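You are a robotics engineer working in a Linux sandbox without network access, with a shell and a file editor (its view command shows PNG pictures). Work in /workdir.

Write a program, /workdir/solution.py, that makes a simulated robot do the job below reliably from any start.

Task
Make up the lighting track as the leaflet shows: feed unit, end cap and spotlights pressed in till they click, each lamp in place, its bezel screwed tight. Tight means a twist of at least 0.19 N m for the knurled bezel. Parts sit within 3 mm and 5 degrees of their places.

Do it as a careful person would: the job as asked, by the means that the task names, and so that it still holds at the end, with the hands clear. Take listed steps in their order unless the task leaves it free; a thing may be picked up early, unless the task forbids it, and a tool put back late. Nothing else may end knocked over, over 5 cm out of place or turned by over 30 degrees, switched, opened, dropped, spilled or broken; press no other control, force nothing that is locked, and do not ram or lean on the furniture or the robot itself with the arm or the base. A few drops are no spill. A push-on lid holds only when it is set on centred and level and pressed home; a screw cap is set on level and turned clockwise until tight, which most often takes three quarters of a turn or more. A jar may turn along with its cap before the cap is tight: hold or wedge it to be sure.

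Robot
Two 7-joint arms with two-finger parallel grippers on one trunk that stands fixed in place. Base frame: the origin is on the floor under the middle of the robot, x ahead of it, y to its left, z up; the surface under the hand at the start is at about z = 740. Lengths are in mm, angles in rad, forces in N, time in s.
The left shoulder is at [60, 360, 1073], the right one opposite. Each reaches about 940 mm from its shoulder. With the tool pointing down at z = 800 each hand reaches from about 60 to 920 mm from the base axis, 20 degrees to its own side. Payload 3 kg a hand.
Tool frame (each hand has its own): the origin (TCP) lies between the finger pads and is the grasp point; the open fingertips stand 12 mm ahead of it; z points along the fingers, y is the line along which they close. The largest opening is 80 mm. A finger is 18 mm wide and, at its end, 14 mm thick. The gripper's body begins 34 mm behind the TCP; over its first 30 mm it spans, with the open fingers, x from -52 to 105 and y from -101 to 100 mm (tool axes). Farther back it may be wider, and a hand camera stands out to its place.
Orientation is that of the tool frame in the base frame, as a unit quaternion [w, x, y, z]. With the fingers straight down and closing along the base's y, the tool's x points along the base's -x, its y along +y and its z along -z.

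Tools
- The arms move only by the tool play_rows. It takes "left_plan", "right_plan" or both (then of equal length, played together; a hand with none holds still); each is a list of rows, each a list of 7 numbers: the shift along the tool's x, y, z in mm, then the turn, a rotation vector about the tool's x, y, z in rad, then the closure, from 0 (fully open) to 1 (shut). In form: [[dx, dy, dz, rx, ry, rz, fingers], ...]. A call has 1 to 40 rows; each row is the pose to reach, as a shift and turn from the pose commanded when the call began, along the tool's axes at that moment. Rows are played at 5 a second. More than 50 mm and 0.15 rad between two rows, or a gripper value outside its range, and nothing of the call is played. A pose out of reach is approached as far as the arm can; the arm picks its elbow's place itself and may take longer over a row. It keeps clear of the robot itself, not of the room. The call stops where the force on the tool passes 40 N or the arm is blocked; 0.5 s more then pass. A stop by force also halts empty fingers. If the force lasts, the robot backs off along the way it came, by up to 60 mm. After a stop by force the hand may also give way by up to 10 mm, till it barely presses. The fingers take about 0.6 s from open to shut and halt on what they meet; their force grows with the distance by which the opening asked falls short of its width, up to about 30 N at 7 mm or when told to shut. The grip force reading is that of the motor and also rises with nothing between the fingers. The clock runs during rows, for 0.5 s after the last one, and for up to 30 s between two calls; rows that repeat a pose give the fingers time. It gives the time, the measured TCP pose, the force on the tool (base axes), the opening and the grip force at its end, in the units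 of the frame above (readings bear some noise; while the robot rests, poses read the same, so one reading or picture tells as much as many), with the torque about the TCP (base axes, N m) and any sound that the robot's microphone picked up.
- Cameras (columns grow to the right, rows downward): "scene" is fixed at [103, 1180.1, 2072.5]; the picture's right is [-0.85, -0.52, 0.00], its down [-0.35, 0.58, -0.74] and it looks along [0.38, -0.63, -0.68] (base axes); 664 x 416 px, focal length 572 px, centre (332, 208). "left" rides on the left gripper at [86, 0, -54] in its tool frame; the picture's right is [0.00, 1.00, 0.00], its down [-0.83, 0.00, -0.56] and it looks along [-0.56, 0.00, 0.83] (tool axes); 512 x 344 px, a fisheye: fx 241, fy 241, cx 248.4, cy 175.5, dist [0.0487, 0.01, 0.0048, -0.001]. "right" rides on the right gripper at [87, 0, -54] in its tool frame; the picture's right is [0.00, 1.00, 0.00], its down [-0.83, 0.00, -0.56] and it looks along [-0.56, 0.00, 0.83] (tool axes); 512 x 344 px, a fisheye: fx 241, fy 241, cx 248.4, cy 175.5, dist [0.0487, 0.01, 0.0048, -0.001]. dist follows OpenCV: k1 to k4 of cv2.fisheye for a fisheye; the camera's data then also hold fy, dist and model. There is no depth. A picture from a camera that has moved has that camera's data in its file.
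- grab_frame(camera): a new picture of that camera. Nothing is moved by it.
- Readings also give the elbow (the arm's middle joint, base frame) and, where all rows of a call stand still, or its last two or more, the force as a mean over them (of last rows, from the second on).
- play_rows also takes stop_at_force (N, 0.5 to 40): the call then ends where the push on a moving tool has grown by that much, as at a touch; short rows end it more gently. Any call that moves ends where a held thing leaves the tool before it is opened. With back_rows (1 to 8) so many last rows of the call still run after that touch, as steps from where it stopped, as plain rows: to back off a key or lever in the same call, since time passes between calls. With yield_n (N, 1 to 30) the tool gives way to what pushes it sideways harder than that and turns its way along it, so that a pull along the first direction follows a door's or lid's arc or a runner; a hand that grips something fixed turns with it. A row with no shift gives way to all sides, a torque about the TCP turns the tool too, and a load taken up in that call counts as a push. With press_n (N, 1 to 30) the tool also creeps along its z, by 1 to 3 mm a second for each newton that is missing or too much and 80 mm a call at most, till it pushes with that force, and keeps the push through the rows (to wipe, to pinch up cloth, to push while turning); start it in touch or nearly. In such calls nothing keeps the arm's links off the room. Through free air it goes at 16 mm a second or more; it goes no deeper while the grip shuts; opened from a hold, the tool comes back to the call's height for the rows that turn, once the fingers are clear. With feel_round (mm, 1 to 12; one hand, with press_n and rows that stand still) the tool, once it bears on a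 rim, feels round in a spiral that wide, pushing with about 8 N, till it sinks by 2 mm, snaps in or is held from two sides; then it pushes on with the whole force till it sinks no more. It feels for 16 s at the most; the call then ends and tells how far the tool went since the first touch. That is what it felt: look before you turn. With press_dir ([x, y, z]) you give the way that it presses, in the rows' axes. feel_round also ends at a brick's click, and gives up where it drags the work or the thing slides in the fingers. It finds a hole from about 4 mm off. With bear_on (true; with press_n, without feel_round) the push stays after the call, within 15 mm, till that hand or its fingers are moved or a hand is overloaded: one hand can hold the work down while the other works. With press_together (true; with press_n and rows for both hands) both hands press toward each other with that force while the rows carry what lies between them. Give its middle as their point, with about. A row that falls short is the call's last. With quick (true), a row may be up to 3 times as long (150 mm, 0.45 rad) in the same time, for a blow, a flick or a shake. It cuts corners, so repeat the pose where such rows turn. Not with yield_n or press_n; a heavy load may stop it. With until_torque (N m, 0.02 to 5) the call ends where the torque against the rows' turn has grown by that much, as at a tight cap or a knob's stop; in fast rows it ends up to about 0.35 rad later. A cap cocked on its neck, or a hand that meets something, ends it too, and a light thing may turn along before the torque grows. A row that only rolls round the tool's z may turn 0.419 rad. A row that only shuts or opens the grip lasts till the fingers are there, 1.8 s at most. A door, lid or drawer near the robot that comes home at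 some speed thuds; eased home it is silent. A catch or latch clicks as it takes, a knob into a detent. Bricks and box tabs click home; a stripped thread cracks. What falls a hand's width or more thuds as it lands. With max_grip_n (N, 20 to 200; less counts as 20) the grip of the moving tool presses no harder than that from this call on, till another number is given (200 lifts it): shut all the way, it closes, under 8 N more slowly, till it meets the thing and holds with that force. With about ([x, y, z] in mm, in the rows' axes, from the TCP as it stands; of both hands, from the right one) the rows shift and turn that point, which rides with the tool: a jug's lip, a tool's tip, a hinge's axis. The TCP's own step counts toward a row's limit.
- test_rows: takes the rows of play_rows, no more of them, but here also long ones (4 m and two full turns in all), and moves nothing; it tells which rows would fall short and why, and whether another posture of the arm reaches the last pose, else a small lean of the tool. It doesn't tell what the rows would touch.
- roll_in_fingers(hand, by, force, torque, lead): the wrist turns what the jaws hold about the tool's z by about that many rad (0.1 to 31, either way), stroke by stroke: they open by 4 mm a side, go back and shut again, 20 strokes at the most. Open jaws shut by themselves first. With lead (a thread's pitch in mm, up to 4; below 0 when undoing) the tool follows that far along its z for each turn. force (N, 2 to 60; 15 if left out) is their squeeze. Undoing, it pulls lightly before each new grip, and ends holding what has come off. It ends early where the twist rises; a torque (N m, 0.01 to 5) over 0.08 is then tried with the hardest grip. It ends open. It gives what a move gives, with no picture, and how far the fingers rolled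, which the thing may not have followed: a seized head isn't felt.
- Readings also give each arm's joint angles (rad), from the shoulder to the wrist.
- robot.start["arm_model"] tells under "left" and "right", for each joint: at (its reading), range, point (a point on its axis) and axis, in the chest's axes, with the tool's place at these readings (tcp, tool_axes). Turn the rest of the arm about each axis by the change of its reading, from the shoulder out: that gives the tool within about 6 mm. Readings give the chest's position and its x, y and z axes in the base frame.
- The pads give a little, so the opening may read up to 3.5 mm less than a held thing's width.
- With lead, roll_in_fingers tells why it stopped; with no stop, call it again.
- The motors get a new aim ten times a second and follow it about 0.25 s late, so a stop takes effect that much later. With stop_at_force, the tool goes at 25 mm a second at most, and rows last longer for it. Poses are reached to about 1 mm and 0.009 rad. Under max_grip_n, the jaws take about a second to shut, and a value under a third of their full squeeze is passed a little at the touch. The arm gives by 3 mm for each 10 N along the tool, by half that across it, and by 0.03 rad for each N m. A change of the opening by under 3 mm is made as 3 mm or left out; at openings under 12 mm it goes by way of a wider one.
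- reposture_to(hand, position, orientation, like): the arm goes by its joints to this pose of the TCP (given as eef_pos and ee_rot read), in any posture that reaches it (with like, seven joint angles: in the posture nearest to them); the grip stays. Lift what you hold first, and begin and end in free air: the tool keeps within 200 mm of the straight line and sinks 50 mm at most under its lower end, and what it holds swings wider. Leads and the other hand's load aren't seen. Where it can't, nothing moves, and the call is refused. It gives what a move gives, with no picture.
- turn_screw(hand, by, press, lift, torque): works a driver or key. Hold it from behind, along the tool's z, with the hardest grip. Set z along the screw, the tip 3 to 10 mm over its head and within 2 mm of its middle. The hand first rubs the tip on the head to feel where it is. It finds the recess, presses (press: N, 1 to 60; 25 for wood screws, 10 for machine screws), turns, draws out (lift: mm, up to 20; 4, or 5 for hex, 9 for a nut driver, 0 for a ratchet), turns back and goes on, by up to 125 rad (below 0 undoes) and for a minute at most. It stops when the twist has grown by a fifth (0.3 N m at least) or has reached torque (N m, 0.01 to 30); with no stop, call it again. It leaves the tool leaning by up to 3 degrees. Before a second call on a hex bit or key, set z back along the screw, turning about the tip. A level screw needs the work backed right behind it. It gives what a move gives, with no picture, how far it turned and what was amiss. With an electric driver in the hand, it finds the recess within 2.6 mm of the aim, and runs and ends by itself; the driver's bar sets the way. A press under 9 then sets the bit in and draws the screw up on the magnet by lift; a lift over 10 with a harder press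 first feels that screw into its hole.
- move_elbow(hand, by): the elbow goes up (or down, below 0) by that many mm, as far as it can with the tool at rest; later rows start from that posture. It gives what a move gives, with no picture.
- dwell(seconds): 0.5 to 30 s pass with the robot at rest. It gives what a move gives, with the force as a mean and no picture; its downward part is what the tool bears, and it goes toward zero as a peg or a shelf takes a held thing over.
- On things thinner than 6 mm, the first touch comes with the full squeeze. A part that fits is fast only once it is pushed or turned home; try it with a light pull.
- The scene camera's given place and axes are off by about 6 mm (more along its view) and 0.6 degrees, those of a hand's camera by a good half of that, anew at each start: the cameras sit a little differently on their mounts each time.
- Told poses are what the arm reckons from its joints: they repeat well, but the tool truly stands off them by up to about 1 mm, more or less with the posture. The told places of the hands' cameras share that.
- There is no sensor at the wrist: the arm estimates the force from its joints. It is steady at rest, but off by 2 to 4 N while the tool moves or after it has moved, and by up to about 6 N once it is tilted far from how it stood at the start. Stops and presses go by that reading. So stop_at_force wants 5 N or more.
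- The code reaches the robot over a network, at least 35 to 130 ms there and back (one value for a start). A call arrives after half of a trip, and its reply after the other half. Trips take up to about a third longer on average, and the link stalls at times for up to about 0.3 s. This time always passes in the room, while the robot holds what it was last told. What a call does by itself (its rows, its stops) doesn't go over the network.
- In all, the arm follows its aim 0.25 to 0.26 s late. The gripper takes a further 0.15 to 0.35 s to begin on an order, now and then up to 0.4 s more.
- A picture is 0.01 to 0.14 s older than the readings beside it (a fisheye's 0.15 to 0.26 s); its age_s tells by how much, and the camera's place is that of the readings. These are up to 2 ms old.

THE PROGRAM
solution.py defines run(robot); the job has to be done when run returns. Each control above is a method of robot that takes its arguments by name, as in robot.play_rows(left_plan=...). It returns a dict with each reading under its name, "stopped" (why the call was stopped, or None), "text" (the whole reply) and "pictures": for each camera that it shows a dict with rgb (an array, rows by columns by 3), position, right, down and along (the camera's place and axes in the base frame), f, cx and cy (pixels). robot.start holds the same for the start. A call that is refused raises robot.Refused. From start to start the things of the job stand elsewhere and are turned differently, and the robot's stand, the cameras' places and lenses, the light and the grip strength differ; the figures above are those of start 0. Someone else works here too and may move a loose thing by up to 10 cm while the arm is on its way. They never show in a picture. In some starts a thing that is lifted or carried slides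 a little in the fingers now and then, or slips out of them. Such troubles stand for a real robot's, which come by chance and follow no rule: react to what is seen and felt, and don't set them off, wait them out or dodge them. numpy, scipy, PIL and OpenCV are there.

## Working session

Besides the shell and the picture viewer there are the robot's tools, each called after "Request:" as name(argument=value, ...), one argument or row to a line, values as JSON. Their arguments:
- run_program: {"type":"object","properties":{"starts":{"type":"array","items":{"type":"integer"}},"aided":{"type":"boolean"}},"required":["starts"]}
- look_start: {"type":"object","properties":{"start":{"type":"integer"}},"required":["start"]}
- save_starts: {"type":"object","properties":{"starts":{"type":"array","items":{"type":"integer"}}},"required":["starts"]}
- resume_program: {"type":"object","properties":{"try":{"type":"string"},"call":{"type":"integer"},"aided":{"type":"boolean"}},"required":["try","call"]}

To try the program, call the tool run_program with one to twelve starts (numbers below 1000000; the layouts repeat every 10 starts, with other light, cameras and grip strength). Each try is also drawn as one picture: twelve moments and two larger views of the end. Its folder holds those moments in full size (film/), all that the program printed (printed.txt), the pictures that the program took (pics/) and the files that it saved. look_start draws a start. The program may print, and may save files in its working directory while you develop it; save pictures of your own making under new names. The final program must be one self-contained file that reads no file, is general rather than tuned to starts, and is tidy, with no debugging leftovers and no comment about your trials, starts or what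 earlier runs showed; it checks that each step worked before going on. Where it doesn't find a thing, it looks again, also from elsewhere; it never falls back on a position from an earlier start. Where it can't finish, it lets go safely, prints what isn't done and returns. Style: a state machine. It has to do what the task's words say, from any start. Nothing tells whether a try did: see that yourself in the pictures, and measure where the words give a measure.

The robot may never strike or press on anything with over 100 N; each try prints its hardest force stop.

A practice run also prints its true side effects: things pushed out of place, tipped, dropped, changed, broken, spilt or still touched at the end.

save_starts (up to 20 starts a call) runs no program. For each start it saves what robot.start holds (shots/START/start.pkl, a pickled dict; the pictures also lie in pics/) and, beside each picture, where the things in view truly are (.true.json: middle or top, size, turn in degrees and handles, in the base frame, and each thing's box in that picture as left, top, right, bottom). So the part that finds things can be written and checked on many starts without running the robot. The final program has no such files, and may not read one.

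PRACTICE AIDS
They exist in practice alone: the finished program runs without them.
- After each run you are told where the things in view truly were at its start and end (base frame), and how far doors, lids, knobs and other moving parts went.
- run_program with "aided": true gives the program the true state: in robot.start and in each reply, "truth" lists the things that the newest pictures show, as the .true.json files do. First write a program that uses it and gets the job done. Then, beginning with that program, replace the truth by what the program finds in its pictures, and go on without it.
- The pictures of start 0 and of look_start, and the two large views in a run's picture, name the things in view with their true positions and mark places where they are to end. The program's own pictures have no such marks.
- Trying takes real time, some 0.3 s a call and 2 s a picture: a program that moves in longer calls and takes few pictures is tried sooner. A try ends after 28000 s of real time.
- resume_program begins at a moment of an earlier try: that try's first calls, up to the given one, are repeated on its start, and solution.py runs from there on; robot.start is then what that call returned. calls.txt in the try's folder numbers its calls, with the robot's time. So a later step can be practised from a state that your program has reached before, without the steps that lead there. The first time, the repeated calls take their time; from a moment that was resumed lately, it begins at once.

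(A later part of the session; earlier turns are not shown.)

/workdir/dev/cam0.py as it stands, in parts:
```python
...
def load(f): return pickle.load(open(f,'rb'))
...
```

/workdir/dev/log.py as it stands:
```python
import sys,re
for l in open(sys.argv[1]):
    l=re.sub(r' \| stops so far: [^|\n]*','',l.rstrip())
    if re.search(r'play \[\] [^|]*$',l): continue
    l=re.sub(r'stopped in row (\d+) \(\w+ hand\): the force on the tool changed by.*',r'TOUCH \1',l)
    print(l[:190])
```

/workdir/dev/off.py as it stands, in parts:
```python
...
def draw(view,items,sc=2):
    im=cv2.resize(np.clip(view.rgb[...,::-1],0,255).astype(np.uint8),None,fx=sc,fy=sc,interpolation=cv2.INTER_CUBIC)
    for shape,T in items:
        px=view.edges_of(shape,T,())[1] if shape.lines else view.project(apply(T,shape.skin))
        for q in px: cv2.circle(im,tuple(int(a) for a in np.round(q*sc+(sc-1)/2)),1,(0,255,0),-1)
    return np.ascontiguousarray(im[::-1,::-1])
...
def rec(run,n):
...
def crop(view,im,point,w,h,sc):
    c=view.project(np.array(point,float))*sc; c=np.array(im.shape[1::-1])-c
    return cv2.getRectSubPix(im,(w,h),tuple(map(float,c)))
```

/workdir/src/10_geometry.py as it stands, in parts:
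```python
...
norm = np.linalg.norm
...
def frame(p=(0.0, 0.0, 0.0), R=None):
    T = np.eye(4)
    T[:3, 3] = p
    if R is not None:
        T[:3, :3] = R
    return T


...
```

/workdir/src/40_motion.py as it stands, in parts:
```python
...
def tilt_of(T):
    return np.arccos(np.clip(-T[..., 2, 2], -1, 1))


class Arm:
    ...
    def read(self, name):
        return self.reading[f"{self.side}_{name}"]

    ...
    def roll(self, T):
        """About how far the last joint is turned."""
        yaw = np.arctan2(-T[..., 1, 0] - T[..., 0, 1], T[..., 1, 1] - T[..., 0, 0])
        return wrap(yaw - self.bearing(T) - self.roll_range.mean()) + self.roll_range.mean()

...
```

```bash
cd /workdir; python3 dev/log.py runs/014_start26/printed.txt | sed -n '150,400p' | grep -v "find .* False" | cut -c1-170; cat runs/014_start26/calls.txt | sed -n '76,84p;138,144p' | cut -c1-250
```

```text
black spotlight: it can't be found
  recover #179
APPROACH gold spotlight #179 t549.2 left seat at[639.9 550.9 761.3] c0.11 z81 w52.0 tilt0.00 roll-0.6
    judge gold spotlight v56 q0.93 d[ 0.5 -0.6 -0.4] err[ 1.3  0.3 -1.1] yaw0.3 tilt0.0/0
    judge white spotlight v56 q0.34 d[-10.1   8.1  -0.3] err[ 2.1  1.5 -2.5] yaw5.2 tilt0.0/15
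  grip #182
    #184 l play [8.0] z841.6 F[-0.7, 1.5, -0.2] Mz0.11 w67.6 g0.1
    width 51.3 force 44.0 hold[ 0.1  0.  80.7]
  carry #185
  insert #186
    fit held_pose v57 q0.87 d[ 0.8 -0.1  0.1] rot[-0.3 -0.1 -0.9] err[ 1.   0.1 -0.6] yaw-0.3 tilt0.7/0
    fit insert v57 q0.92 d[-0.1 -0.2 -0.5] rot[-0. -0.  0.] at[725.4 350.1 739.6]
    #189 l play [6.0] z857.1 F[-0.2, -0.7, -0.6] Mz0.14 w51.3 g44.2 | TOUCH 13
    #190 l play [6.0] z857.1 F[-0.4, -0.3, -1.1] Mz0.1 w51.3 g44.2 | TOUCH 3
  press #190
    #191 l play [26.0] z855.9 F[-1.2, 0.2, -2.2] Mz0.17 w51.3 g43.8 | heard: snap | TOUCH 10
  check #192
    fit check v58 q0.90 d[ 1.   0.3 -0.7] rot[ 0.  -0.2  0.4] err[ 0.9  0.6 -0.8] yaw-0.6 tilt0.3/0
APPROACH white spotlight #194 t580.2 left seat at[620.1 678.4 761.8] c0.12 z81 w52.0 tilt0.00 roll-0.0
    judge white spotlight v59 q0.41 d[-15.4  10.6  -0.2] err[-3.3  4.  -2.4] yaw3.8 tilt0.0/15
white spotlight: it isn't where it was
  recover #196
  search #197
    find white spotlight v61 True [603.2 691.2 761.8] err[-4.8  6.2 -2.2] yaw25.9 tilt0.0/15
APPROACH white spotlight #201 t594.7 left seat at[603.2 691.2 761.8] c0.08 z81 w52.0 tilt0.00 roll-0.0
    judge white spotlight v62 q0.41 d[ 5.  -3.9 -0.2] err[ 0.2  2.3 -2.4] yaw21.9 tilt0.0/15
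white spotlight: it isn't where it was
  recover #203
  search #204
    find white spotlight v64 True [602.  691.3 761.7] err[-6.   6.3 -2.3] yaw21.4 tilt0.0/15
APPROACH white spotlight #208 t609.9 left seat at[602.  691.3 761.7] c0.08 z81 w52.0 tilt0.00 roll-0.1
    judge white spotlight v65 q0.42 d[ 8.5 -3.7  0. ] err[ 2.5  2.6 -2.2] yaw17.4 tilt0.0/15
white spotlight: it isn't where it was
  recover #210
  search #211
    find white spotlight v67 True [602.2 691.6 761.7] err[-5.8  6.6 -2.3] yaw4.9 tilt0.0/15
APPROACH white spotlight #215 t625.9 left seat at[602.2 691.6 761.7] c0.11 z81 w52.0 tilt0.00 roll-0.1
    judge white spotlight v68 q0.43 d[ 9.3 -7.3 -0. ] err[ 3.5 -0.7 -2.3] yaw7.6 tilt0.0/15
white spotlight: it isn't where it was
  recover #217
  search #218
    find white spotlight v70 True [602.1 691.1 761.8] err[-5.9  6.1 -2.2] yaw37.9 tilt0.0/15
APPROACH white spotlight #222 t642.0 left seat at[602.1 691.1 761.8] c0.09 z81 w52.0 tilt0.00 roll0.2
    judge white spotlight v71 q0.44 d[-0.7 -0.6  0.1] err[-6.6  5.6 -2.1] yaw35.2 tilt0.0/15
white spotlight: it isn't where it was
  recover #224
  search #225
    find white spotlight v73 True [602.1 691.2 761.8] err[-5.9  6.2 -2.2] yaw50.0 tilt0.0/15
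APPROACH white spotlight #229 t657.2 left seat at[602.1 691.2 761.8] c0.11 z81 w52.0 tilt0.00 roll0.4
    judge white spotlight v74 q0.48 d[-2.6  0.8 -0. ] err[-8.5  7.  -2.2] yaw45.7 tilt0.0/15
white spotlight: it isn't where it was
  recover #231
  search #232
    find white spotlight v76 True [603.  690.8 761.9] err[-5.   5.8 -2.1] yaw29.6 tilt0.0/15
APPROACH white spotlight #236 t673.3 left seat at[603.  690.8 761.9] c0.08 z81 w52.0 tilt0.00 roll0.0
    judge white spotlight v77 q0.40 d[ 2.4 -5.7  0. ] err[-2.5  0.1 -2. ] yaw25.4 tilt0.0/15
white spotlight: it isn't where it was
  recover #238
  search #239
    find white spotlight v79 True [602.2 691.4 761.7] err[-5.8  6.4 -2.3] yaw30.2 tilt0.0/15
APPROACH white spotlight #243 t688.7 left seat at[602.2 691.4 761.7] c0.08 z81 w52.0 tilt0.00 roll0.1
    judge white spotlight v80 q0.42 d[ 3.  -2.5 -0.1] err[-2.8  3.9 -2.4] yaw31.5 tilt0.0/15
white spotlight: it isn't where it was
  recover #245
  search #246
    find white spotlight v82 True [601.9 691.1 761.8] err[-6.1  6.1 -2.2] yaw38.3 tilt0.0/15
APPROACH white spotlight #250 t704.6 left seat at[601.9 691.1 761.8] c0.09 z81 w52.0 tilt0.00 roll0.2
    judge white spotlight v83 q0.44 d[-0.8 -0.4  0.1] err[-6.8  5.7 -2.1] yaw40.0 tilt0.0/15
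white spotlight: it isn't where it was
  recover #252
  search #253
    find white spotlight v85 True [602.5 691.6 761.8] err[-5.5  6.6 -2.2] yaw33.5 tilt0.0/15
APPROACH white spotlight #257 t720.1 left seat at[602.5 691.6 761.8] c0.09 z81 w52.0 tilt0.00 roll0.1
    judge white spotlight v86 q0.39 d[ 2.8 -4.2 -0. ] err[-2.7  2.5 -2.2] yaw30.0 tilt0.0/15
white spotlight: it isn't where it was
  recover #259
APPROACH green lamp #260 t729.0 left seat at[586.5  96.4 739.8] c0.02 z26 w38.0 tilt0.00 roll-0.1
    judge green lamp v87 q0.92 d[ 0.  -0.7 -0.5] err[ 0.6  0.8 -0.9] tilt0.0/0
  grip #262
    #264 l play [8.0] z766.0 F[-0.8, -0.8, 0.0] Mz0.17 w54.3 g0.0
    width 36.9 force 43.9 hold[ 0.4  0.1 26.7]
  carry #265
  insert #266
    fit held_pose v88 q0.91 d[0.5 0.7 0.2] rot[-0.  -0.3 -0. ] err[ 1.2  0.3 -0.6] tilt0.5/1
    fit insert v88 q0.93 d[ 0.1 -0.4 -0.1] rot[-0.  -0.   0.3] err[ 1.   0.2 -0.9] yaw-0.3 tilt0.4/0
    #269 l play [6.0] z893.5 F[-1.2, 0.5, -0.8] Mz0.06 w36.9 g44.4
  check #270
    fit check v89 q1.00 d[ 0.  -0.4  0.1] rot[ 0. -0. -0.] err[ 0.7  1.  -1. ] tilt0.4/0
APPROACH gold bezel #272 t752.0 left seat at[540.2 239.9 740. ] c0.02 z18 w56.0 tilt0.00 roll-0.0
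    judge gold bezel v90 q0.91 d[-0.2  0.2 -0.1] err[-0.1  1.1  0.2] tilt0.2/0
  grip #274
    #276 l play [8.0] z757.7 F[-1.5, 0.1, -0.1] Mz0.05 w71.8 g0.1
    width 54.0 force 43.8 hold[ 0.5 -0.  17.5]
  carry #277
  insert #278
    fit held_pose v91 q0.73 d[0.3 0.9 0.4] rot[0.6 0.9 0. ] err[0.8 0.2 0.5] tilt0.9/0
    fit insert v91 q0.90 d[-0.1 -0.3 -0.1] rot[-0.  -0.   0.5] err[ 0.9  0.3 -0.9] yaw-0.1 tilt0.4/0
    #281 l play [6.0] z889.0 F[0.3, -0.2, 0.9] Mz0.06 w53.6 g43.0 | TOUCH 15
    #282 l play [6.0] z889.0 F[0.2, -0.1, 0.8] Mz0.05 w53.6 g43.0 | TOUCH 3
  screw #282
    #283 l play [6] z888.5 F[0.6, 1.6, 5.3] Mz0.08 w53.6 g43.0
    #286 l roll [16.0, 30.0, 0.45, 1.5] z884.1 F[0.2, 2.6, 0.6] Mz0.13 w68.8 g0.0 | fingers rolled: 11.432 | strokes: 7 | stopped: the twist at the wrist rose to the torq
  check #287
    fit check v92 q0.92 d[-0.4  0.2  1.1] rot[ 0.   0.2 -0. ] err[ 0.1  0.7 -0.1] tilt0.2/0
  inspect #289
  finish #289
Not done: feed unit, black spotlight, white spotlight, orange lamp, pink lamp, black bezel, white bezel
real 1022 cpu 188 pictures 93
76 273.7 s play_rows
77 275.9 s play_rows
78 277.6 s play_rows
79 284.2 s play_rows
80 287.5 s play_rows
81 289.1 s play_rows
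82 291.1 s play_rows
83 296.3 s play_rows
84 298.8 s play_rows
138 455.1 s grab_frame
139 456.6 s play_rows
140 459.6 s play_rows
141 461.3 s play_rows
142 463.9 s play_rows
143 465.6 s play_rows
144 467.1 s play_rows
```

View /workdir/runs/014_start26/film.png

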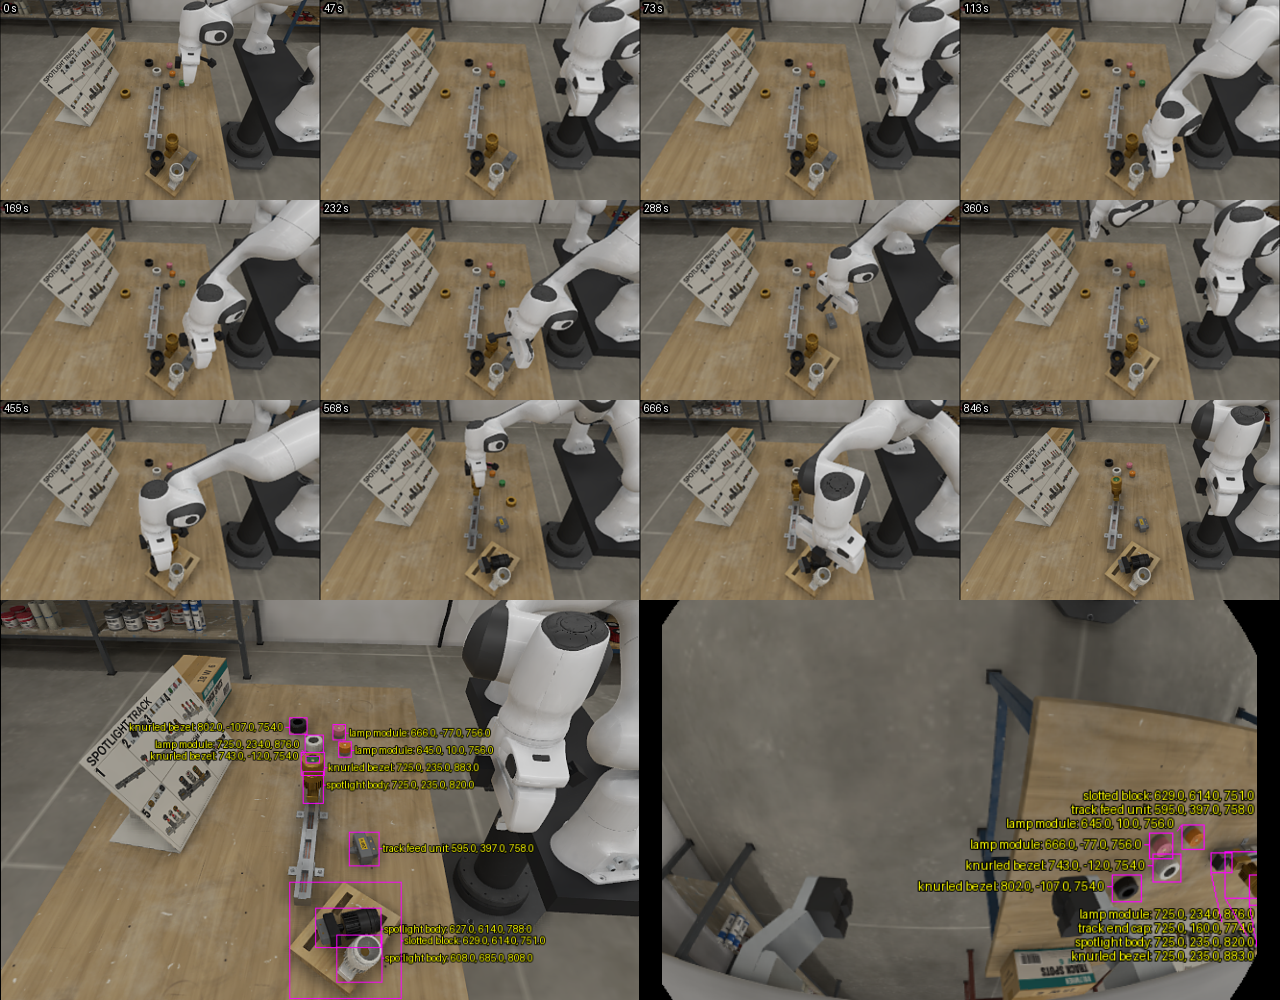

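```bash
cd /workdir; for r in 013_start22 014_start27; do python3 dev/log.py runs/$r/printed.txt | sed -n '8,22p' | cut -c1-170; done; python3 - <<'E'
import pickle,json,glob
s=pickle.load(open('shots/0/start.pkl','rb'))
print(s['arm_model']['left'])
print(json.load(open(glob.glob('shots/0/pics/*scene.true.json')[0])))
E
```

```text
APPROACH feed unit #30 t90.4 left seat at[752.1 469.8 762. ] c0.74 z42 w19.0 tilt0.16 roll-0.0
    judge feed unit v13 q0.81 d[-2.5 -9.  -0.1] err[-0.4  0.9 -0.1] yaw-0.1 tilt0.0/0
  grip #32
    #37 l play [8.0] z805.4 F[-0.2, 1.4, 2.7] Mz0.17 w35.1 g0.0
    width 17.7 force 37.8 hold[ 7.6  0.  43.1]
  carry #38
  insert #39
    fit held_pose v14 q0.76 d[0.5 0.9 0.3] rot[ 0.8 -1.7  4.3] err[0.4 0.2 0.7] yaw-1.6 tilt1.6/0
    fit insert v14 q0.94 d[0.  0.1 0.2] rot[-0. -0.  0.] at[724.7 150.5 739.9]
    #45 l play [6.0] z821.3 F[-0.8, 0.5, 0.1] Mz-0.07 w17.1 g38.0 | TOUCH 12
    #46 l play [6.0] z821.2 F[-2.2, 0.9, -0.8] Mz-0.3 w17.1 g38.5 | TOUCH 3
  press #46
    #47 l play [30.0] z819.7 F[-16.2, 3.8, 29.6] Mz-0.2 w17.4 g37.6 | heard: snap
  check #48
    fit check v15 q0.81 d[-0.2  0.1  0.6] rot[-0.4  0.3  0.4] err[-0.6  0.6  0.6] yaw-0.6 tilt0.4/0
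APPROACH feed unit #30 t92.2 left seat at[816.7 436.7 761.8] c0.74 z42 w19.0 tilt0.08 roll0.4
    judge feed unit v13 q0.87 d[ 5.9 -2.9 -0.6] err[ 0.6  0.8 -0.8] yaw-0.4 tilt0.0/0
  grip #32
    #34 l play [8.0] z804.8 F[-0.5, -1.4, 3.7] Mz-0.12 w35.1 g0.0
    width 18.9 force 34.6 hold[ 4.5  0.1 43.7]
  carry #35
  insert #36
    fit held_pose v14 q0.73 d[-0.1  1.   0.3] rot[ 0.3 -0.4  0.4] err[ 0.1  1.  -0.4] yaw-0.5 tilt0.5/0
    fit insert v14 q0.93 d[ 0.4  0.  -0. ] rot[-0.  0. -0.] at[725.  150.5 739.7]
    #39 l play [6.0] z820.4 F[0.5, 0.3, 1.6] Mz-0.2 w18.9 g33.9 | TOUCH 13
    #40 l play [6.0] z820.5 F[0.6, -0.1, 2.0] Mz-0.05 w18.9 g34.5 | TOUCH 4
  press #40
    #41 l play [26.0] z819.3 F[-1.3, -0.4, 1.8] Mz-0.06 w18.7 g33.8 | heard: snap | TOUCH 10
  check #42
    fit check v15 q0.86 d[ 0.7  0.8 -0.5] rot[-0.1 -0.2  0.4] err[ 0.3  1.4 -1.1] yaw-0.5 tilt0.3/0
{'at': [0.185, 0.19565, 0.08011, 1.83783, -0.01728, 1.10951, 0.26983], 'range': [[-2.86234, 2.86234], [-1.72788, 1.72788], [-2.86234, 2.86234], [0.10472, 3.03687], [-2.86234, 2.86234], [-0.57596, 3.12414], [-3.64774, 2.07694]], 'point': [[60.0, 360.0, 0.0], [60.0, 360.0, 0.0], [120.4, 348.7, 310.0], [198.4, 327.4, 294.0], [565.4, 226.8, 196.7], [565.4, 226.8, 196.7], [650.1, 203.2, 89.6]], 'axis': [[0.0, 0.0, -1.0], [0.1839, 0.9829, 0.0], [-0.191, 0.0357, -0.9809], [0.2605, 0.9654, -0.0155], [-0.8625, 0.2399, 0.4457], [0.2679, 0.9634, -0.0001], [0.0006, -0.0001, 1.0]], 'slides': [False, False, False, False, False, False, False], 'tcp': [650.1, 203.2, -10.4], 'tool_axes': [[-1.0, 0.0014, 0.0006], [0.0014, 1.0, 0.0001], [-0.0006, 0.0001, -1.0]]}
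{'time_s': 0.0, 'things': [{'name': 'lamp module', 'centre': [658.0, -233.0, 756.0], 'size': [38.0, 38.0, 32.0], 'yaw': -94.0, 'tilt': 0, 'foot_top_z': [740.0, 772.0], 'box': [405, 183, 416, 196]}, {'name': 'lamp module', 'centre': [677.0, -299.0, 756.0], 'size': [38.0, 38.0, 32.0], 'yaw': -120.0, 'tilt': 0, 'foot_top_z': [740.0, 772.0], 'box': [408, 171, 420, 184]}, {'name': 'lamp module', 'centre': [612.0, -40.0, 756.0], 'size': [38.0, 38.0, 32.0], 'yaw': -120.0, 'tilt': 0, 'foot_top_z': [740.0, 772.0], 'box': [391, 220, 403, 235]}, {'name': 'track feed unit', 'centre': [815.0, 389.0, 778.0], 'size': [74.0, 36.0, 64.0], 'yaw': -90.0, 'tilt': 0, 'foot_top_z': [746.0, 810.0], 'box': [254, 273, 279, 300]}, {'name': 'track end cap', 'centre': [697.0, -73.0, 754.0], 'size': [31.0, 36.0, 28.0], 'yaw': -115.0, 'tilt': 0, 'foot_top_z': [740.0, 768.0], 'box': [372, 205, 386, 218]}, {'name': 'spotlight body', 'centre': [901.0, 484.0, 806.0], 'size': [66.0, 52.0, 120.0], 'yaw': -90.0, 'tilt': 0, 'foot_top_z': [746.0, 866.0], 'box': [208, 269, 233, 309]}, {'name': 'knurled bezel', 'centre': [786.0, -325.0, 754.0], 'size': [56.0, 56.0, 29.0], 'yaw': -93.0, 'tilt': 0, 'foot_top_z': [740.0, 769.0], 'box': [384, 161, 398, 171]}, {'name': 'spotlight body', 'centre': [815.0, 485.0, 806.0], 'size': [66.0, 52.0, 120.0], 'yaw': -90.0, 'tilt': 0, 'foot_top_z': [746.0, 866.0], 'box': [233, 282, 257, 322]}, {'name': 'knurled bezel', 'centre': [758.0, -174.0, 754.0], 'size': [56.0, 56.0, 29.0], 'yaw': -96.0, 'tilt': 0, 'foot_top_z': [740.0, 769.0], 'box': [369, 181, 382, 198]}, {'name': 'spotlight body', 'centre': [901.0, 388.0, 806.0], 'size': [66.0, 52.0, 120.0], 'yaw': -90.0, 'tilt': 0, 'foot_top_z': [746.0, 866.0], 'box': [231, 248, 254, 284]}, {'name': 'knurled bezel', 'centre': [877.0, 16.0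, 754.0], 'size': [56.0, 56.0, 29.0], 'yaw': -73.0, 'tilt': 0, 'foot_top_z': [740.0, 769.0], 'box': [310, 200, 327, 217]}, {'name': 'slotted block', 'centre': [858.0, 437.0, 751.0], 'size': [190.0, 144.0, 22.0], 'yaw': -90.0, 'tilt': 0, 'foot_top_z': [740.0, 762.0], 'box': [204, 266, 285, 333]}]}
```

```bash
cd /workdir; export OMP_NUM_THREADS=1 OPENBLAS_NUM_THREADS=1; cat dev/mont.py; cat > dev/t10.py <<'E'
exec(open('/workdir/dev/off.py').read())
ims=[]
for run,n in (('014_start20',13),('014_start20',14),('014_start26',13),('014_start26',24),('014_start28',13),('014_start28',16)):
    v,r,S=rec(run,n)
    t=[t for t in r['truth'] if t['name']=='track feed unit'][0]
    im=draw(v,[],5); ims.append(crop(v,im,t['centre'],520,420,5))
cv2.imwrite('/workdir/v/a.png',np.vstack([np.hstack(ims[:3]),np.hstack(ims[3:])]))
E
timeout 100 python3 dev/t10.py
```

```text
import sys,cv2,numpy as np
def mont(paths,out,cols=2,scale=1.0,crop=None):
    ims=[]
    for p in paths:
        im=cv2.imread(p) if isinstance(p,str) else p
        if crop: im=im[crop[1]:crop[3],crop[0]:crop[2]]
        if scale!=1: im=cv2.resize(im,None,fx=scale,fy=scale,interpolation=cv2.INTER_CUBIC if scale>1 else cv2.INTER_AREA)
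        ims.append(im)
    h=max(i.shape[0] for i in ims);w=max(i.shape[1] for i in ims)
    rows=(len(ims)+cols-1)//cols
    M=np.zeros((rows*h,cols*w,3),np.uint8)
    for k,i in enumerate(ims):
        M[k//cols*h:k//cols*h+i.shape[0],k%cols*w:k%cols*w+i.shape[1]]=i
    cv2.imwrite(out,M)
if __name__=='__main__':
    out=sys.argv[1];cols=int(sys.argv[2]);scale=float(sys.argv[3])
    crop=None if sys.argv[4]=='-' else [int(x) for x in sys.argv[4].split(',')]
    mont(sys.argv[5:],out,cols,scale,crop)
```

View /workdir/v/a.png

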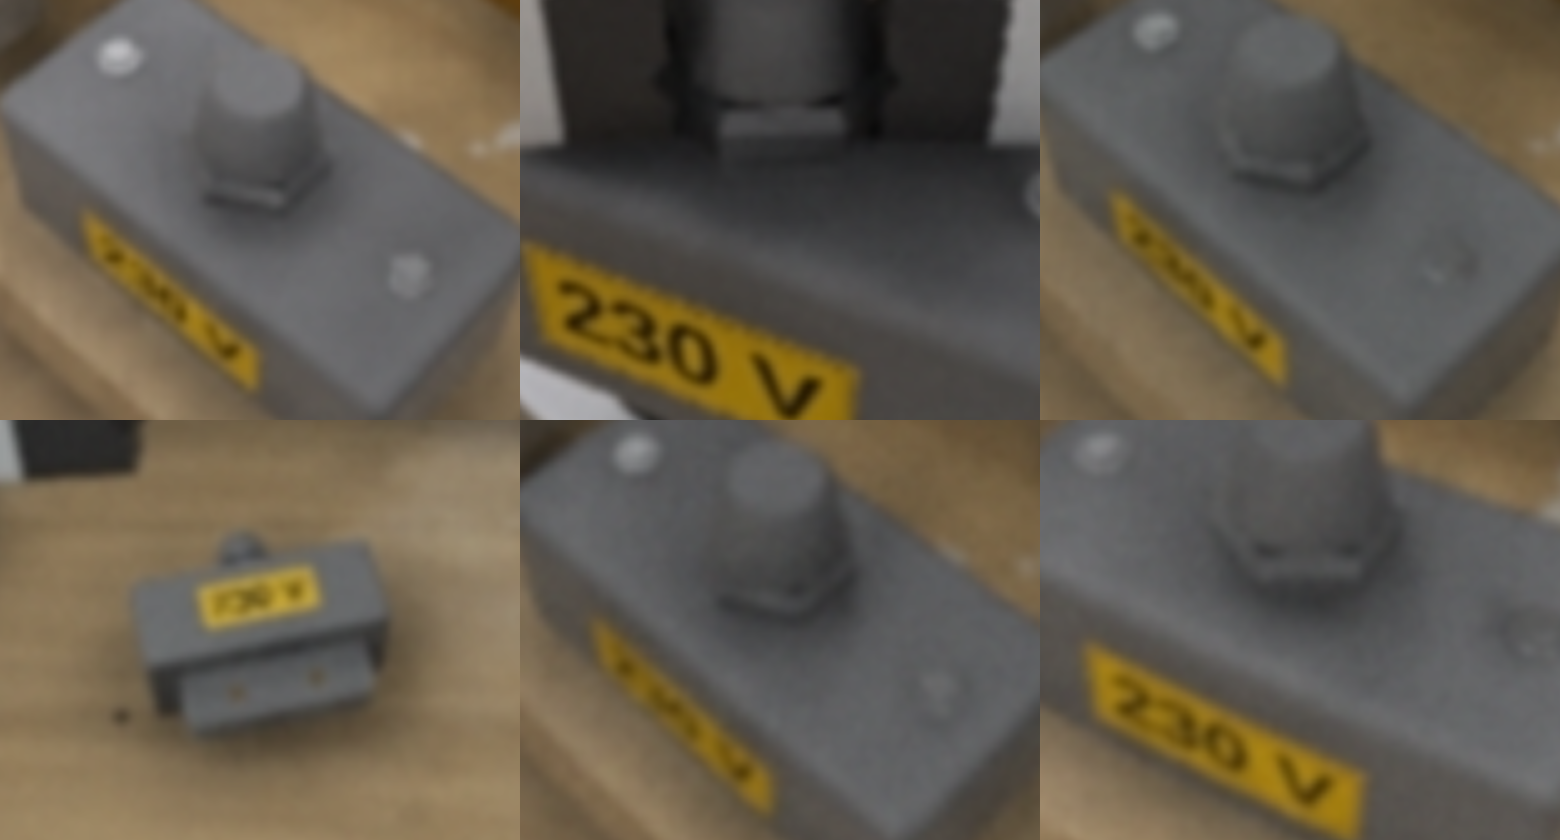

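```bash
cd /workdir; export OMP_NUM_THREADS=1 OPENBLAS_NUM_THREADS=1; grep -rn "test_rows" dev/*.py | head -5; grep -rhi -A3 "test" runs/00*/printed.txt | cut -c1-300 | head -30; cat > dev/t11.py <<'E'
exec(open('/workdir/dev/off.py').read())
def ik(T,S,it=6):
    z=T[...,:3,2]; fl=T[...,:3,3]-207*z; f=fl-S; f=f/norm(f,axis=-1,keepdims=True)
    for i in range(it):
        u=f-z*(f*z).sum(-1,keepdims=True); u/=norm(u,axis=-1,keepdims=True)
        w=fl-88*u-S; d=norm(w,axis=-1); 
        g=np.arccos(np.clip((392.8**2+d*d-326.6**2)/(2*392.8*d),-1,1))
        p=np.arcsin(w[...,2]/d)-g-0.2116; b=np.arctan2(w[...,1],w[...,0])
        f=np.stack([np.cos(p)*np.cos(b),np.cos(p)*np.sin(b),np.sin(p)],-1)
    q7=np.arctan2(-(u*T[...,:3,1]).sum(-1),-(u*T[...,:3,0]).sum(-1))
    side=np.stack([-np.sin(b),np.cos(b),0*b],-1)
    q5=np.arctan2((z*side).sum(-1),(z*np.cross(side,f)).sum(-1))
    return d,q5,np.arccos((f*z).sum(-1)),q7
for run in ('014_start27','014_start28','014_start26'):
  C=pickle.load(open(f'/workdir/runs/{run}/calls.pkl','rb'))
  for n,st,name,k,r in C:
    h='left' if 'left_eef_pos' in r else 'right'
    T=frame(r[h+'_eef_pos'],Rotation.from_quat(np.roll(r[h+'_ee_rot'],-1)).as_matrix())
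    q=np.array(r[h+'_joint angles']); S=np.array([60,360 if h=='left' else -360,1073.])
    d,q5,q6,q7=ik(T,S)
    if tilt_of(T)>0.3 and st in('approach','carry','survey') or r['stopped'] and 'joint' in r['stopped']: print(run[-2:],n,st,h[0],f'tilt{tilt_of(T):.2f} d{d:.0f}',q,'model',np.array([q5,q6,q7]),r['stopped'] or '')
E
timeout 100 python3 dev/t11.py | awk 'NR%2==0 || /joint/' | cut -c1-260 | head -60
```

```text
27 23 survey l tilt0.30 d652 [ 0.12  0.72  0.07  1.34 -0.04  1.39  0.02] model [-0.    1.39  0.  ] 
27 48 approach l tilt0.31 d697 [ 0.2   1.2   0.46  0.94 -0.65  0.82 -2.65] model [ 0.1   0.74 -2.85] 
27 78 approach l tilt0.31 d702 [ 0.01  1.06 -0.11  0.91  0.03  0.87  0.22] model [0.09 0.87 0.26] 
27 94 approach l tilt0.63 d704 [-0.44  1.16  0.45  0.91  0.01  0.63 -0.75] model [-0.56  0.68 -0.95] 
28 11 survey l tilt0.60 d492 [ 0.18  0.22  0.05  2.11 -0.03  0.21  0.03] model [-0.01  0.21 -0.  ] 
28 57 approach l tilt0.40 d533 [ 0.38  0.58 -0.45  1.98 -0.05  0.32  0.76] model [0.61 0.4  1.14] 
28 77 approach l tilt0.39 d510 [ 0.08  0.53 -0.15  2.04  0.14  0.2  -0.01] model [0.14 0.2  0.19] 
28 83 approach l tilt0.47 d515 [-0.5   0.58  0.37  2.   -0.92  0.19 -2.36] model [-0.09  0.11 -2.49] 
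28 90 approach l tilt0.40 d530 [ 0.41  0.59 -0.48  2.    0.01  0.31  0.71] model [0.62 0.39 1.14] 
28 283 approach r tilt0.59 d658 [ 0.76  1.24 -0.84  1.2   1.43  0.62  2.07] model [ 0.34  0.27 -2.49] 
28 293 approach r tilt0.62 d658 [ 0.8   1.25 -0.91  1.21  1.52  0.66  2.08] model [ 0.4   0.26 -2.48] 
28 304 carry r tilt0.70 d675 [ 1.31  1.06 -0.92  1.18  0.29  1.72 -0.8 ] model [-0.35  1.74  0.45] 
26 11 survey l tilt0.60 d469 [ 0.01  0.19  0.01  2.2  -0.03  0.15  0.03] model [0.02 0.15 0.03] 
26 53 approach l tilt0.39 d437 [-0.33  0.3  -0.09  2.43  0.11  0.02 -0.04] model [-0.41  0.11  0.92] 
26 68 approach l tilt0.47 d456 [-0.89  0.34  0.51  2.37  0.83  0.08 -1.31] model [-0.96  0.23 -1.82] 
26 131 carry l tilt0.40 d493 [ 0.52  0.44 -0.44  2.53 -0.87 -0.3   0.78] model [-0.06  0.16 -3.13] 
```

```bash
cd /workdir; export OMP_NUM_THREADS=1 OPENBLAS_NUM_THREADS=1; python3 - <<'E'
import pickle,json,glob
s=pickle.load(open('shots/0/start.pkl','rb'))
print(s['arm_model']['right']); print(s.keys())
C=pickle.load(open('runs/014_start28/calls.pkl','rb'))
for n,st,name,k,r in C:
    if 280<=n<=312 and 'right_eef_pos' in r: print(n,st,name,len(k.get('right_plan',[])),r['right_eef_pos'],r['right_ee_rot'],r['right_joint angles'],(r['stopped'] or '')[:200])
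E
python3 dev/log.py runs/014_start28/printed.txt | grep -A12 "APPROACH black bezel" | cut -c1-250 | head -40
```

```text
{'at': [0.05864, -0.02059, -0.02025, 2.1033, -0.00105, 1.05819, 0.03962], 'range': [[-2.86234, 2.86234], [-1.72788, 1.72788], [-2.86234, 2.86234], [0.10472, 3.03687], [-2.86234, 2.86234], [-0.57596, 3.12414], [-3.64774, 2.07694]], 'point': [[60.0, -360.0, 0.0], [60.0, -360.0, 0.0], [53.5, -360.4, 315.9], [135.9, -357.2, 317.6], [510.8, -342.7, 201.5], [510.8, -342.7, 201.5], [598.9, -339.3, 94.5]], 'axis': [[0.0, 0.0, 1.0], [-0.0586, 0.9983, 0.0], [-0.0205, -0.0012, 0.9998], [-0.0385, 0.9993, 0.0004], [0.8712, 0.0338, -0.4898], [-0.039, 0.9992, -0.0004], [0.0008, -0.0004, -1.0]], 'slides': [False, False, False, False, False, False, False], 'tcp': [598.9, -339.4, -5.5], 'tool_axes': [[-1.0, 0.0007, -0.0008], [0.0007, 1.0, -0.0004], [0.0008, -0.0004, -1.0]]}
dict_keys(['stopped', 'text', 'clock', 'left_eef_pos', 'left_ee_rot', 'left_wrist_force', 'left_moment', 'left_gripper_width', 'left_grasp_force', 'left_joint angles', 'left_elbow', 'right_eef_pos', 'right_ee_rot', 'right_wrist_force', 'right_moment', 'right_gripper_width', 'right_grasp_force', 'right_joint angles', 'right_elbow', 'chest position', 'chest axes', 'pictures', 'arm_model'])
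282 approach play_rows 27 [749.5, -268.6, 903.2] [0.05, 0.794, 0.569, 0.208] [0.166, 0.52, -0.019, 1.937, 0.391, 0.284, 1.693] 
283 approach play_rows 17 [874.3, -174.8, 845.3] [-0.032, 0.918, 0.27, 0.288] [0.759, 1.237, -0.838, 1.203, 1.433, 0.623, 2.073] 
285 grip play_rows 6 [875.9, -172.8, 843.1] [-0.035, 0.919, 0.264, 0.289] [0.801, 1.302, -0.942, 1.187, 1.543, 0.681, 2.084] 
286 grip play_rows 24 [875.9, -172.8, 842.2] [-0.035, 0.919, 0.264, 0.289] [0.801, 1.304, -0.942, 1.185, 1.543, 0.681, 2.084] 
287 recover play_rows 7 [875.2, -173.4, 856.8] [-0.037, 0.918, 0.268, 0.29] [0.82, 1.288, -0.972, 1.208, 1.555, 0.709, 2.072] 
288 approach play_rows 12 [875.2, -173.2, 857.0] [-0.037, 0.918, 0.268, 0.29] [0.82, 1.288, -0.972, 1.208, 1.555, 0.709, 2.073] 
290 grip play_rows 12 [875.1, -173.2, 857.0] [-0.033, 0.918, 0.264, 0.294] [0.826, 1.288, -0.972, 1.213, 1.562, 0.693, 2.075] 
291 grip play_rows 27 [875.3, -171.5, 855.3] [-0.037, 0.918, 0.263, 0.295] [0.834, 1.307, -0.998, 1.208, 1.599, 0.712, 2.073] 
292 recover play_rows 7 [874.0, -171.8, 867.4] [-0.037, 0.918, 0.263, 0.295] [0.843, 1.285, -1.005, 1.227, 1.585, 0.721, 2.075] 
293 approach play_rows 4 [877.3, -170.0, 863.6] [-0.043, 0.917, 0.256, 0.302] [0.798, 1.248, -0.911, 1.21, 1.524, 0.66, 2.079] 
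295 grip play_rows 6 [877.3, -168.9, 862.0] [-0.043, 0.917, 0.256, 0.302] [0.798, 1.251, -0.909, 1.206, 1.524, 0.658, 2.08] 
296 grip play_rows 28 [878.1, -167.4, 858.8] [-0.046, 0.915, 0.256, 0.307] [0.792, 1.255, -0.899, 1.199, 1.539, 0.644, 2.066] 
297 recover play_rows 7 [878.0, -167.0, 870.3] [-0.046, 0.916, 0.255, 0.307] [0.827, 1.271, -0.972, 1.211, 1.588, 0.693, 2.075] 
298 approach play_rows 8 [904.9, -157.1, 835.0] [-0.133, 0.867, 0.361, 0.318] [0.592, 1.37, -0.843, 0.908, 1.665, 0.834, 1.829] 
300 grip play_rows 4 [904.4, -156.4, 790.0] [-0.131, 0.866, 0.362, 0.321] [0.546, 1.461, -0.799, 0.81, 1.676, 0.778, 1.819] 
301 grip play_rows 8 [904.0, -156.7, 765.1] [-0.133, 0.866, 0.359, 0.321] [0.51, 1.525, -0.782, 0.726, 1.674, 0.75, 1.836] 
302 grip play_rows 3 [904.1, -156.6, 765.0] [-0.133, 0.866, 0.359, 0.321] [0.51, 1.527, -0.782, 0.726, 1.674, 0.75, 1.838] 
303 carry play_rows 39 [738.2, -65.6, 924.9] [0.089, 0.282, 0.955, -0.013] [1.206, 1.098, -1.147, 1.426, 0.937, 1.105, 0.572] 
304 carry play_rows 28 [565.9, 27.3, 925.0] [-0.263, -0.559, 0.756, -0.217] [1.311, 1.063, -0.918, 1.175, 0.286, 1.724, -0.796] 
305 carry play_rows 14 [562.7, 29.9, 811.0] [-0.271, -0.572, 0.745, -0.209] [1.276, 1.225, -0.852, 1.159, 0.372, 1.597, -0.787] 
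307 set_down play_rows 25 [563.9, 32.1, 765.3] [-0.285, -0.568, 0.741, -0.219] [1.211, 1.332, -0.801, 1.028, 0.365, 1.62, -0.742] stopped in row 25 (right hand): the force on the tool changed by as much as was asked; the commanded pose now lies on the row's line, as far along as the tool got
308 set_down play_rows 2 [564.0, 32.1, 765.1] [-0.285, -0.568, 0.741, -0.219] [1.21, 1.332, -0.801, 1.028, 0.365, 1.62, -0.742] 
309 set_down play_rows 3 [563.9, 32.1, 765.1] [-0.285, -0.568, 0.74, -0.22] [1.21, 1.332, -0.799, 1.028, 0.365, 1.62, -0.742] 
310 set_down play_rows 7 [563.4, 32.1, 833.6] [-0.284, -0.568, 0.741, -0.22] [1.246, 1.204, -0.824, 1.101, 0.309, 1.672, -0.771] 
311 approach play_rows 29 [402.0, -520.7, 1062.5] [-0.003, -0.001, 1.0, -0.003] [1.941, 0.675, -2.442, 2.583, 0.449, 1.15, -0.817] 
APPROACH black bezel #279 t774.2 right [560.  20.] at[ 911.8 -150.7  738.2] c4.64 z23 w56.0 tilt0.63 roll-3.0
    #283 r play [] z845.3 F[-0.8, 0.5, 2.0] Mz0.09 w72.6 g0.1 | right hand out of reach, approached as far as the arm can: row 10 (row 10: joint 7 at its end (1 is at the shoulder); short by
    judge black bezel v60 q0.78 d[-0.3  0.2  0.2] err[ 0.5  0.4 -1.3] tilt0.0/0
  grip #284
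    #285 r play [] z843.1 F[0.0, 0.1, 0.3] Mz0.17 w72.6 g0.1 | right hand out of reach, approached as far as the arm can: row 1 (row 1: joint 7 at its end (1 is at the shoulder); short by 4.
    #286 r play [8.0] z842.2 F[0.3, 0.2, 0.9] Mz0.21 w72.6 g0.0 | right hand out of reach, approached as far as the arm can: row 1 (row 1: joint 7 at its end (1 is at the shoulder); short by
black bezel: the fingers met something
  recover #286
    #287 r play [] z856.8 F[-0.6, -0.2, 1.0] Mz0.21 w72.6 g0.0 | right hand out of reach, approached as far as the arm can: row 2 (row 2: joint 7 at its end (1 is at the shoulder); short by 
APPROACH black bezel #287 t798.2 right [560.  20.] at[ 911.5 -150.6  738.4] c4.75 z23 w56.0 tilt0.63 roll-3.4
    #288 r play [] z857.0 F[-0.2, -0.5, 1.4] Mz0.21 w72.6 g0.2 | right hand out of reach, approached as far as the arm can: row 2 (row 2: joint 7 at its end (1 is at the shoulder); short by 
    judge black bezel v61 q0.77 d[-0.   0.4  0.1] err[ 0.4  0.9 -1.2] tilt0.0/0
  grip #289
    #290 r play [] z857.0 F[-1.1, -0.1, 1.2] Mz0.23 w72.6 g0.0 | right hand out of reach, approached as far as the arm can: row 2 (row 2: joint 7 at its end (1 is at the shoulder); short by 
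    #291 r play [8.0] z855.3 F[-0.9, 0.1, 2.1] Mz0.22 w72.6 g0.1 | right hand out of reach, approached as far as the arm can: row 1 (row 1: joint 7 at its end (1 is at the shoulder); short b
black bezel: the fingers met something
  recover #291
    #292 r play [] z867.4 F[-0.3, 0.1, 1.6] Mz0.09 w72.6 g0.1 | right hand out of reach, approached as far as the arm can: row 2 (row 2: joint 7 at its end (1 is at the shoulder); short by 6
APPROACH black bezel #292 t804.1 right [560.  20.] at[ 911.4 -150.1  738.5] c5.33 z23 w56.0 tilt0.63 roll-3.0
    #293 r play [] z863.6 F[-0.4, 0.1, 1.1] Mz0.17 w72.6 g0.0 | right hand out of reach, approached as far as the arm can: row 1 (row 1: joint 7 at its end (1 is at the shoulder); short by 9
    judge black bezel v62 q0.77 d[ 0.1 -0.2 -0. ] err[ 0.5  0.7 -1.2] tilt0.0/0
  grip #294
    #295 r play [] z862.0 F[0.1, -0.3, 1.1] Mz0.24 w72.6 g0.1 | right hand out of reach, approached as far as the arm can: row 1 (row 1: joint 7 at its end (1 is at the shoulder); short by 7
    #296 r play [8.0] z858.8 F[-0.6, 0.0, 1.7] Mz0.09 w72.6 g0.0 | right hand out of reach, approached as far as the arm can: row 2 (row 2: joint 7 at its end (1 is at the shoulder); short b
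black bezel: the fingers met something
  recover #296
    #297 r play [] z870.3 F[0.3, -0.2, 2.4] Mz0.02 w72.6 g0.1 | right hand out of reach, approached as far as the arm can: row 2 (row 2: joint 7 at its end (1 is at the shoulder); short by 6
APPROACH black bezel #297 t810.1 right [560.  20.] at[ 911.5 -150.3  738.4] c5.39 z26 w56.0 tilt0.71 roll-2.6
    judge black bezel v63 q0.75 d[-0.1  0.9  0.3] err[ 0.4  1.6 -1. ] tilt0.0/0
  grip #299
    #301 r play [8.0] z765.1 F[-1.7, 0.1, 2.0] Mz0.0 w72.6 g0.1
    width 54.3 force 29.6 hold[-9.4  0.  26.7]
  carry #302
  set_down #305
    fit held_pose v64 q0.86 d[-0.5 -1.5 -0.5] rot[ 1.7 -0.4 -0. ] err[-0.5 -0.9 -1.6] tilt2.4/1
    #307 r play [6.0] z765.3 F[0.0, -0.4, 0.0] Mz0.24 w54.0 g27.9 | TOUCH 25
    #308 r play [6.0] z765.1 F[-1.5, -2.1, 4.7] Mz0.24 w54.0 g27.7
APPROACH black bezel #310 t849.5 left seat at[560.7  20.  740. ] c0.05 z18 w56.0 tilt0.00 roll-0.1
    judge black bezel v65 q0.77 d[ 0.4  0.4 -0.4] err[ 0.1 -0.7 -0. ] tilt0.1/0
  grip #313
```

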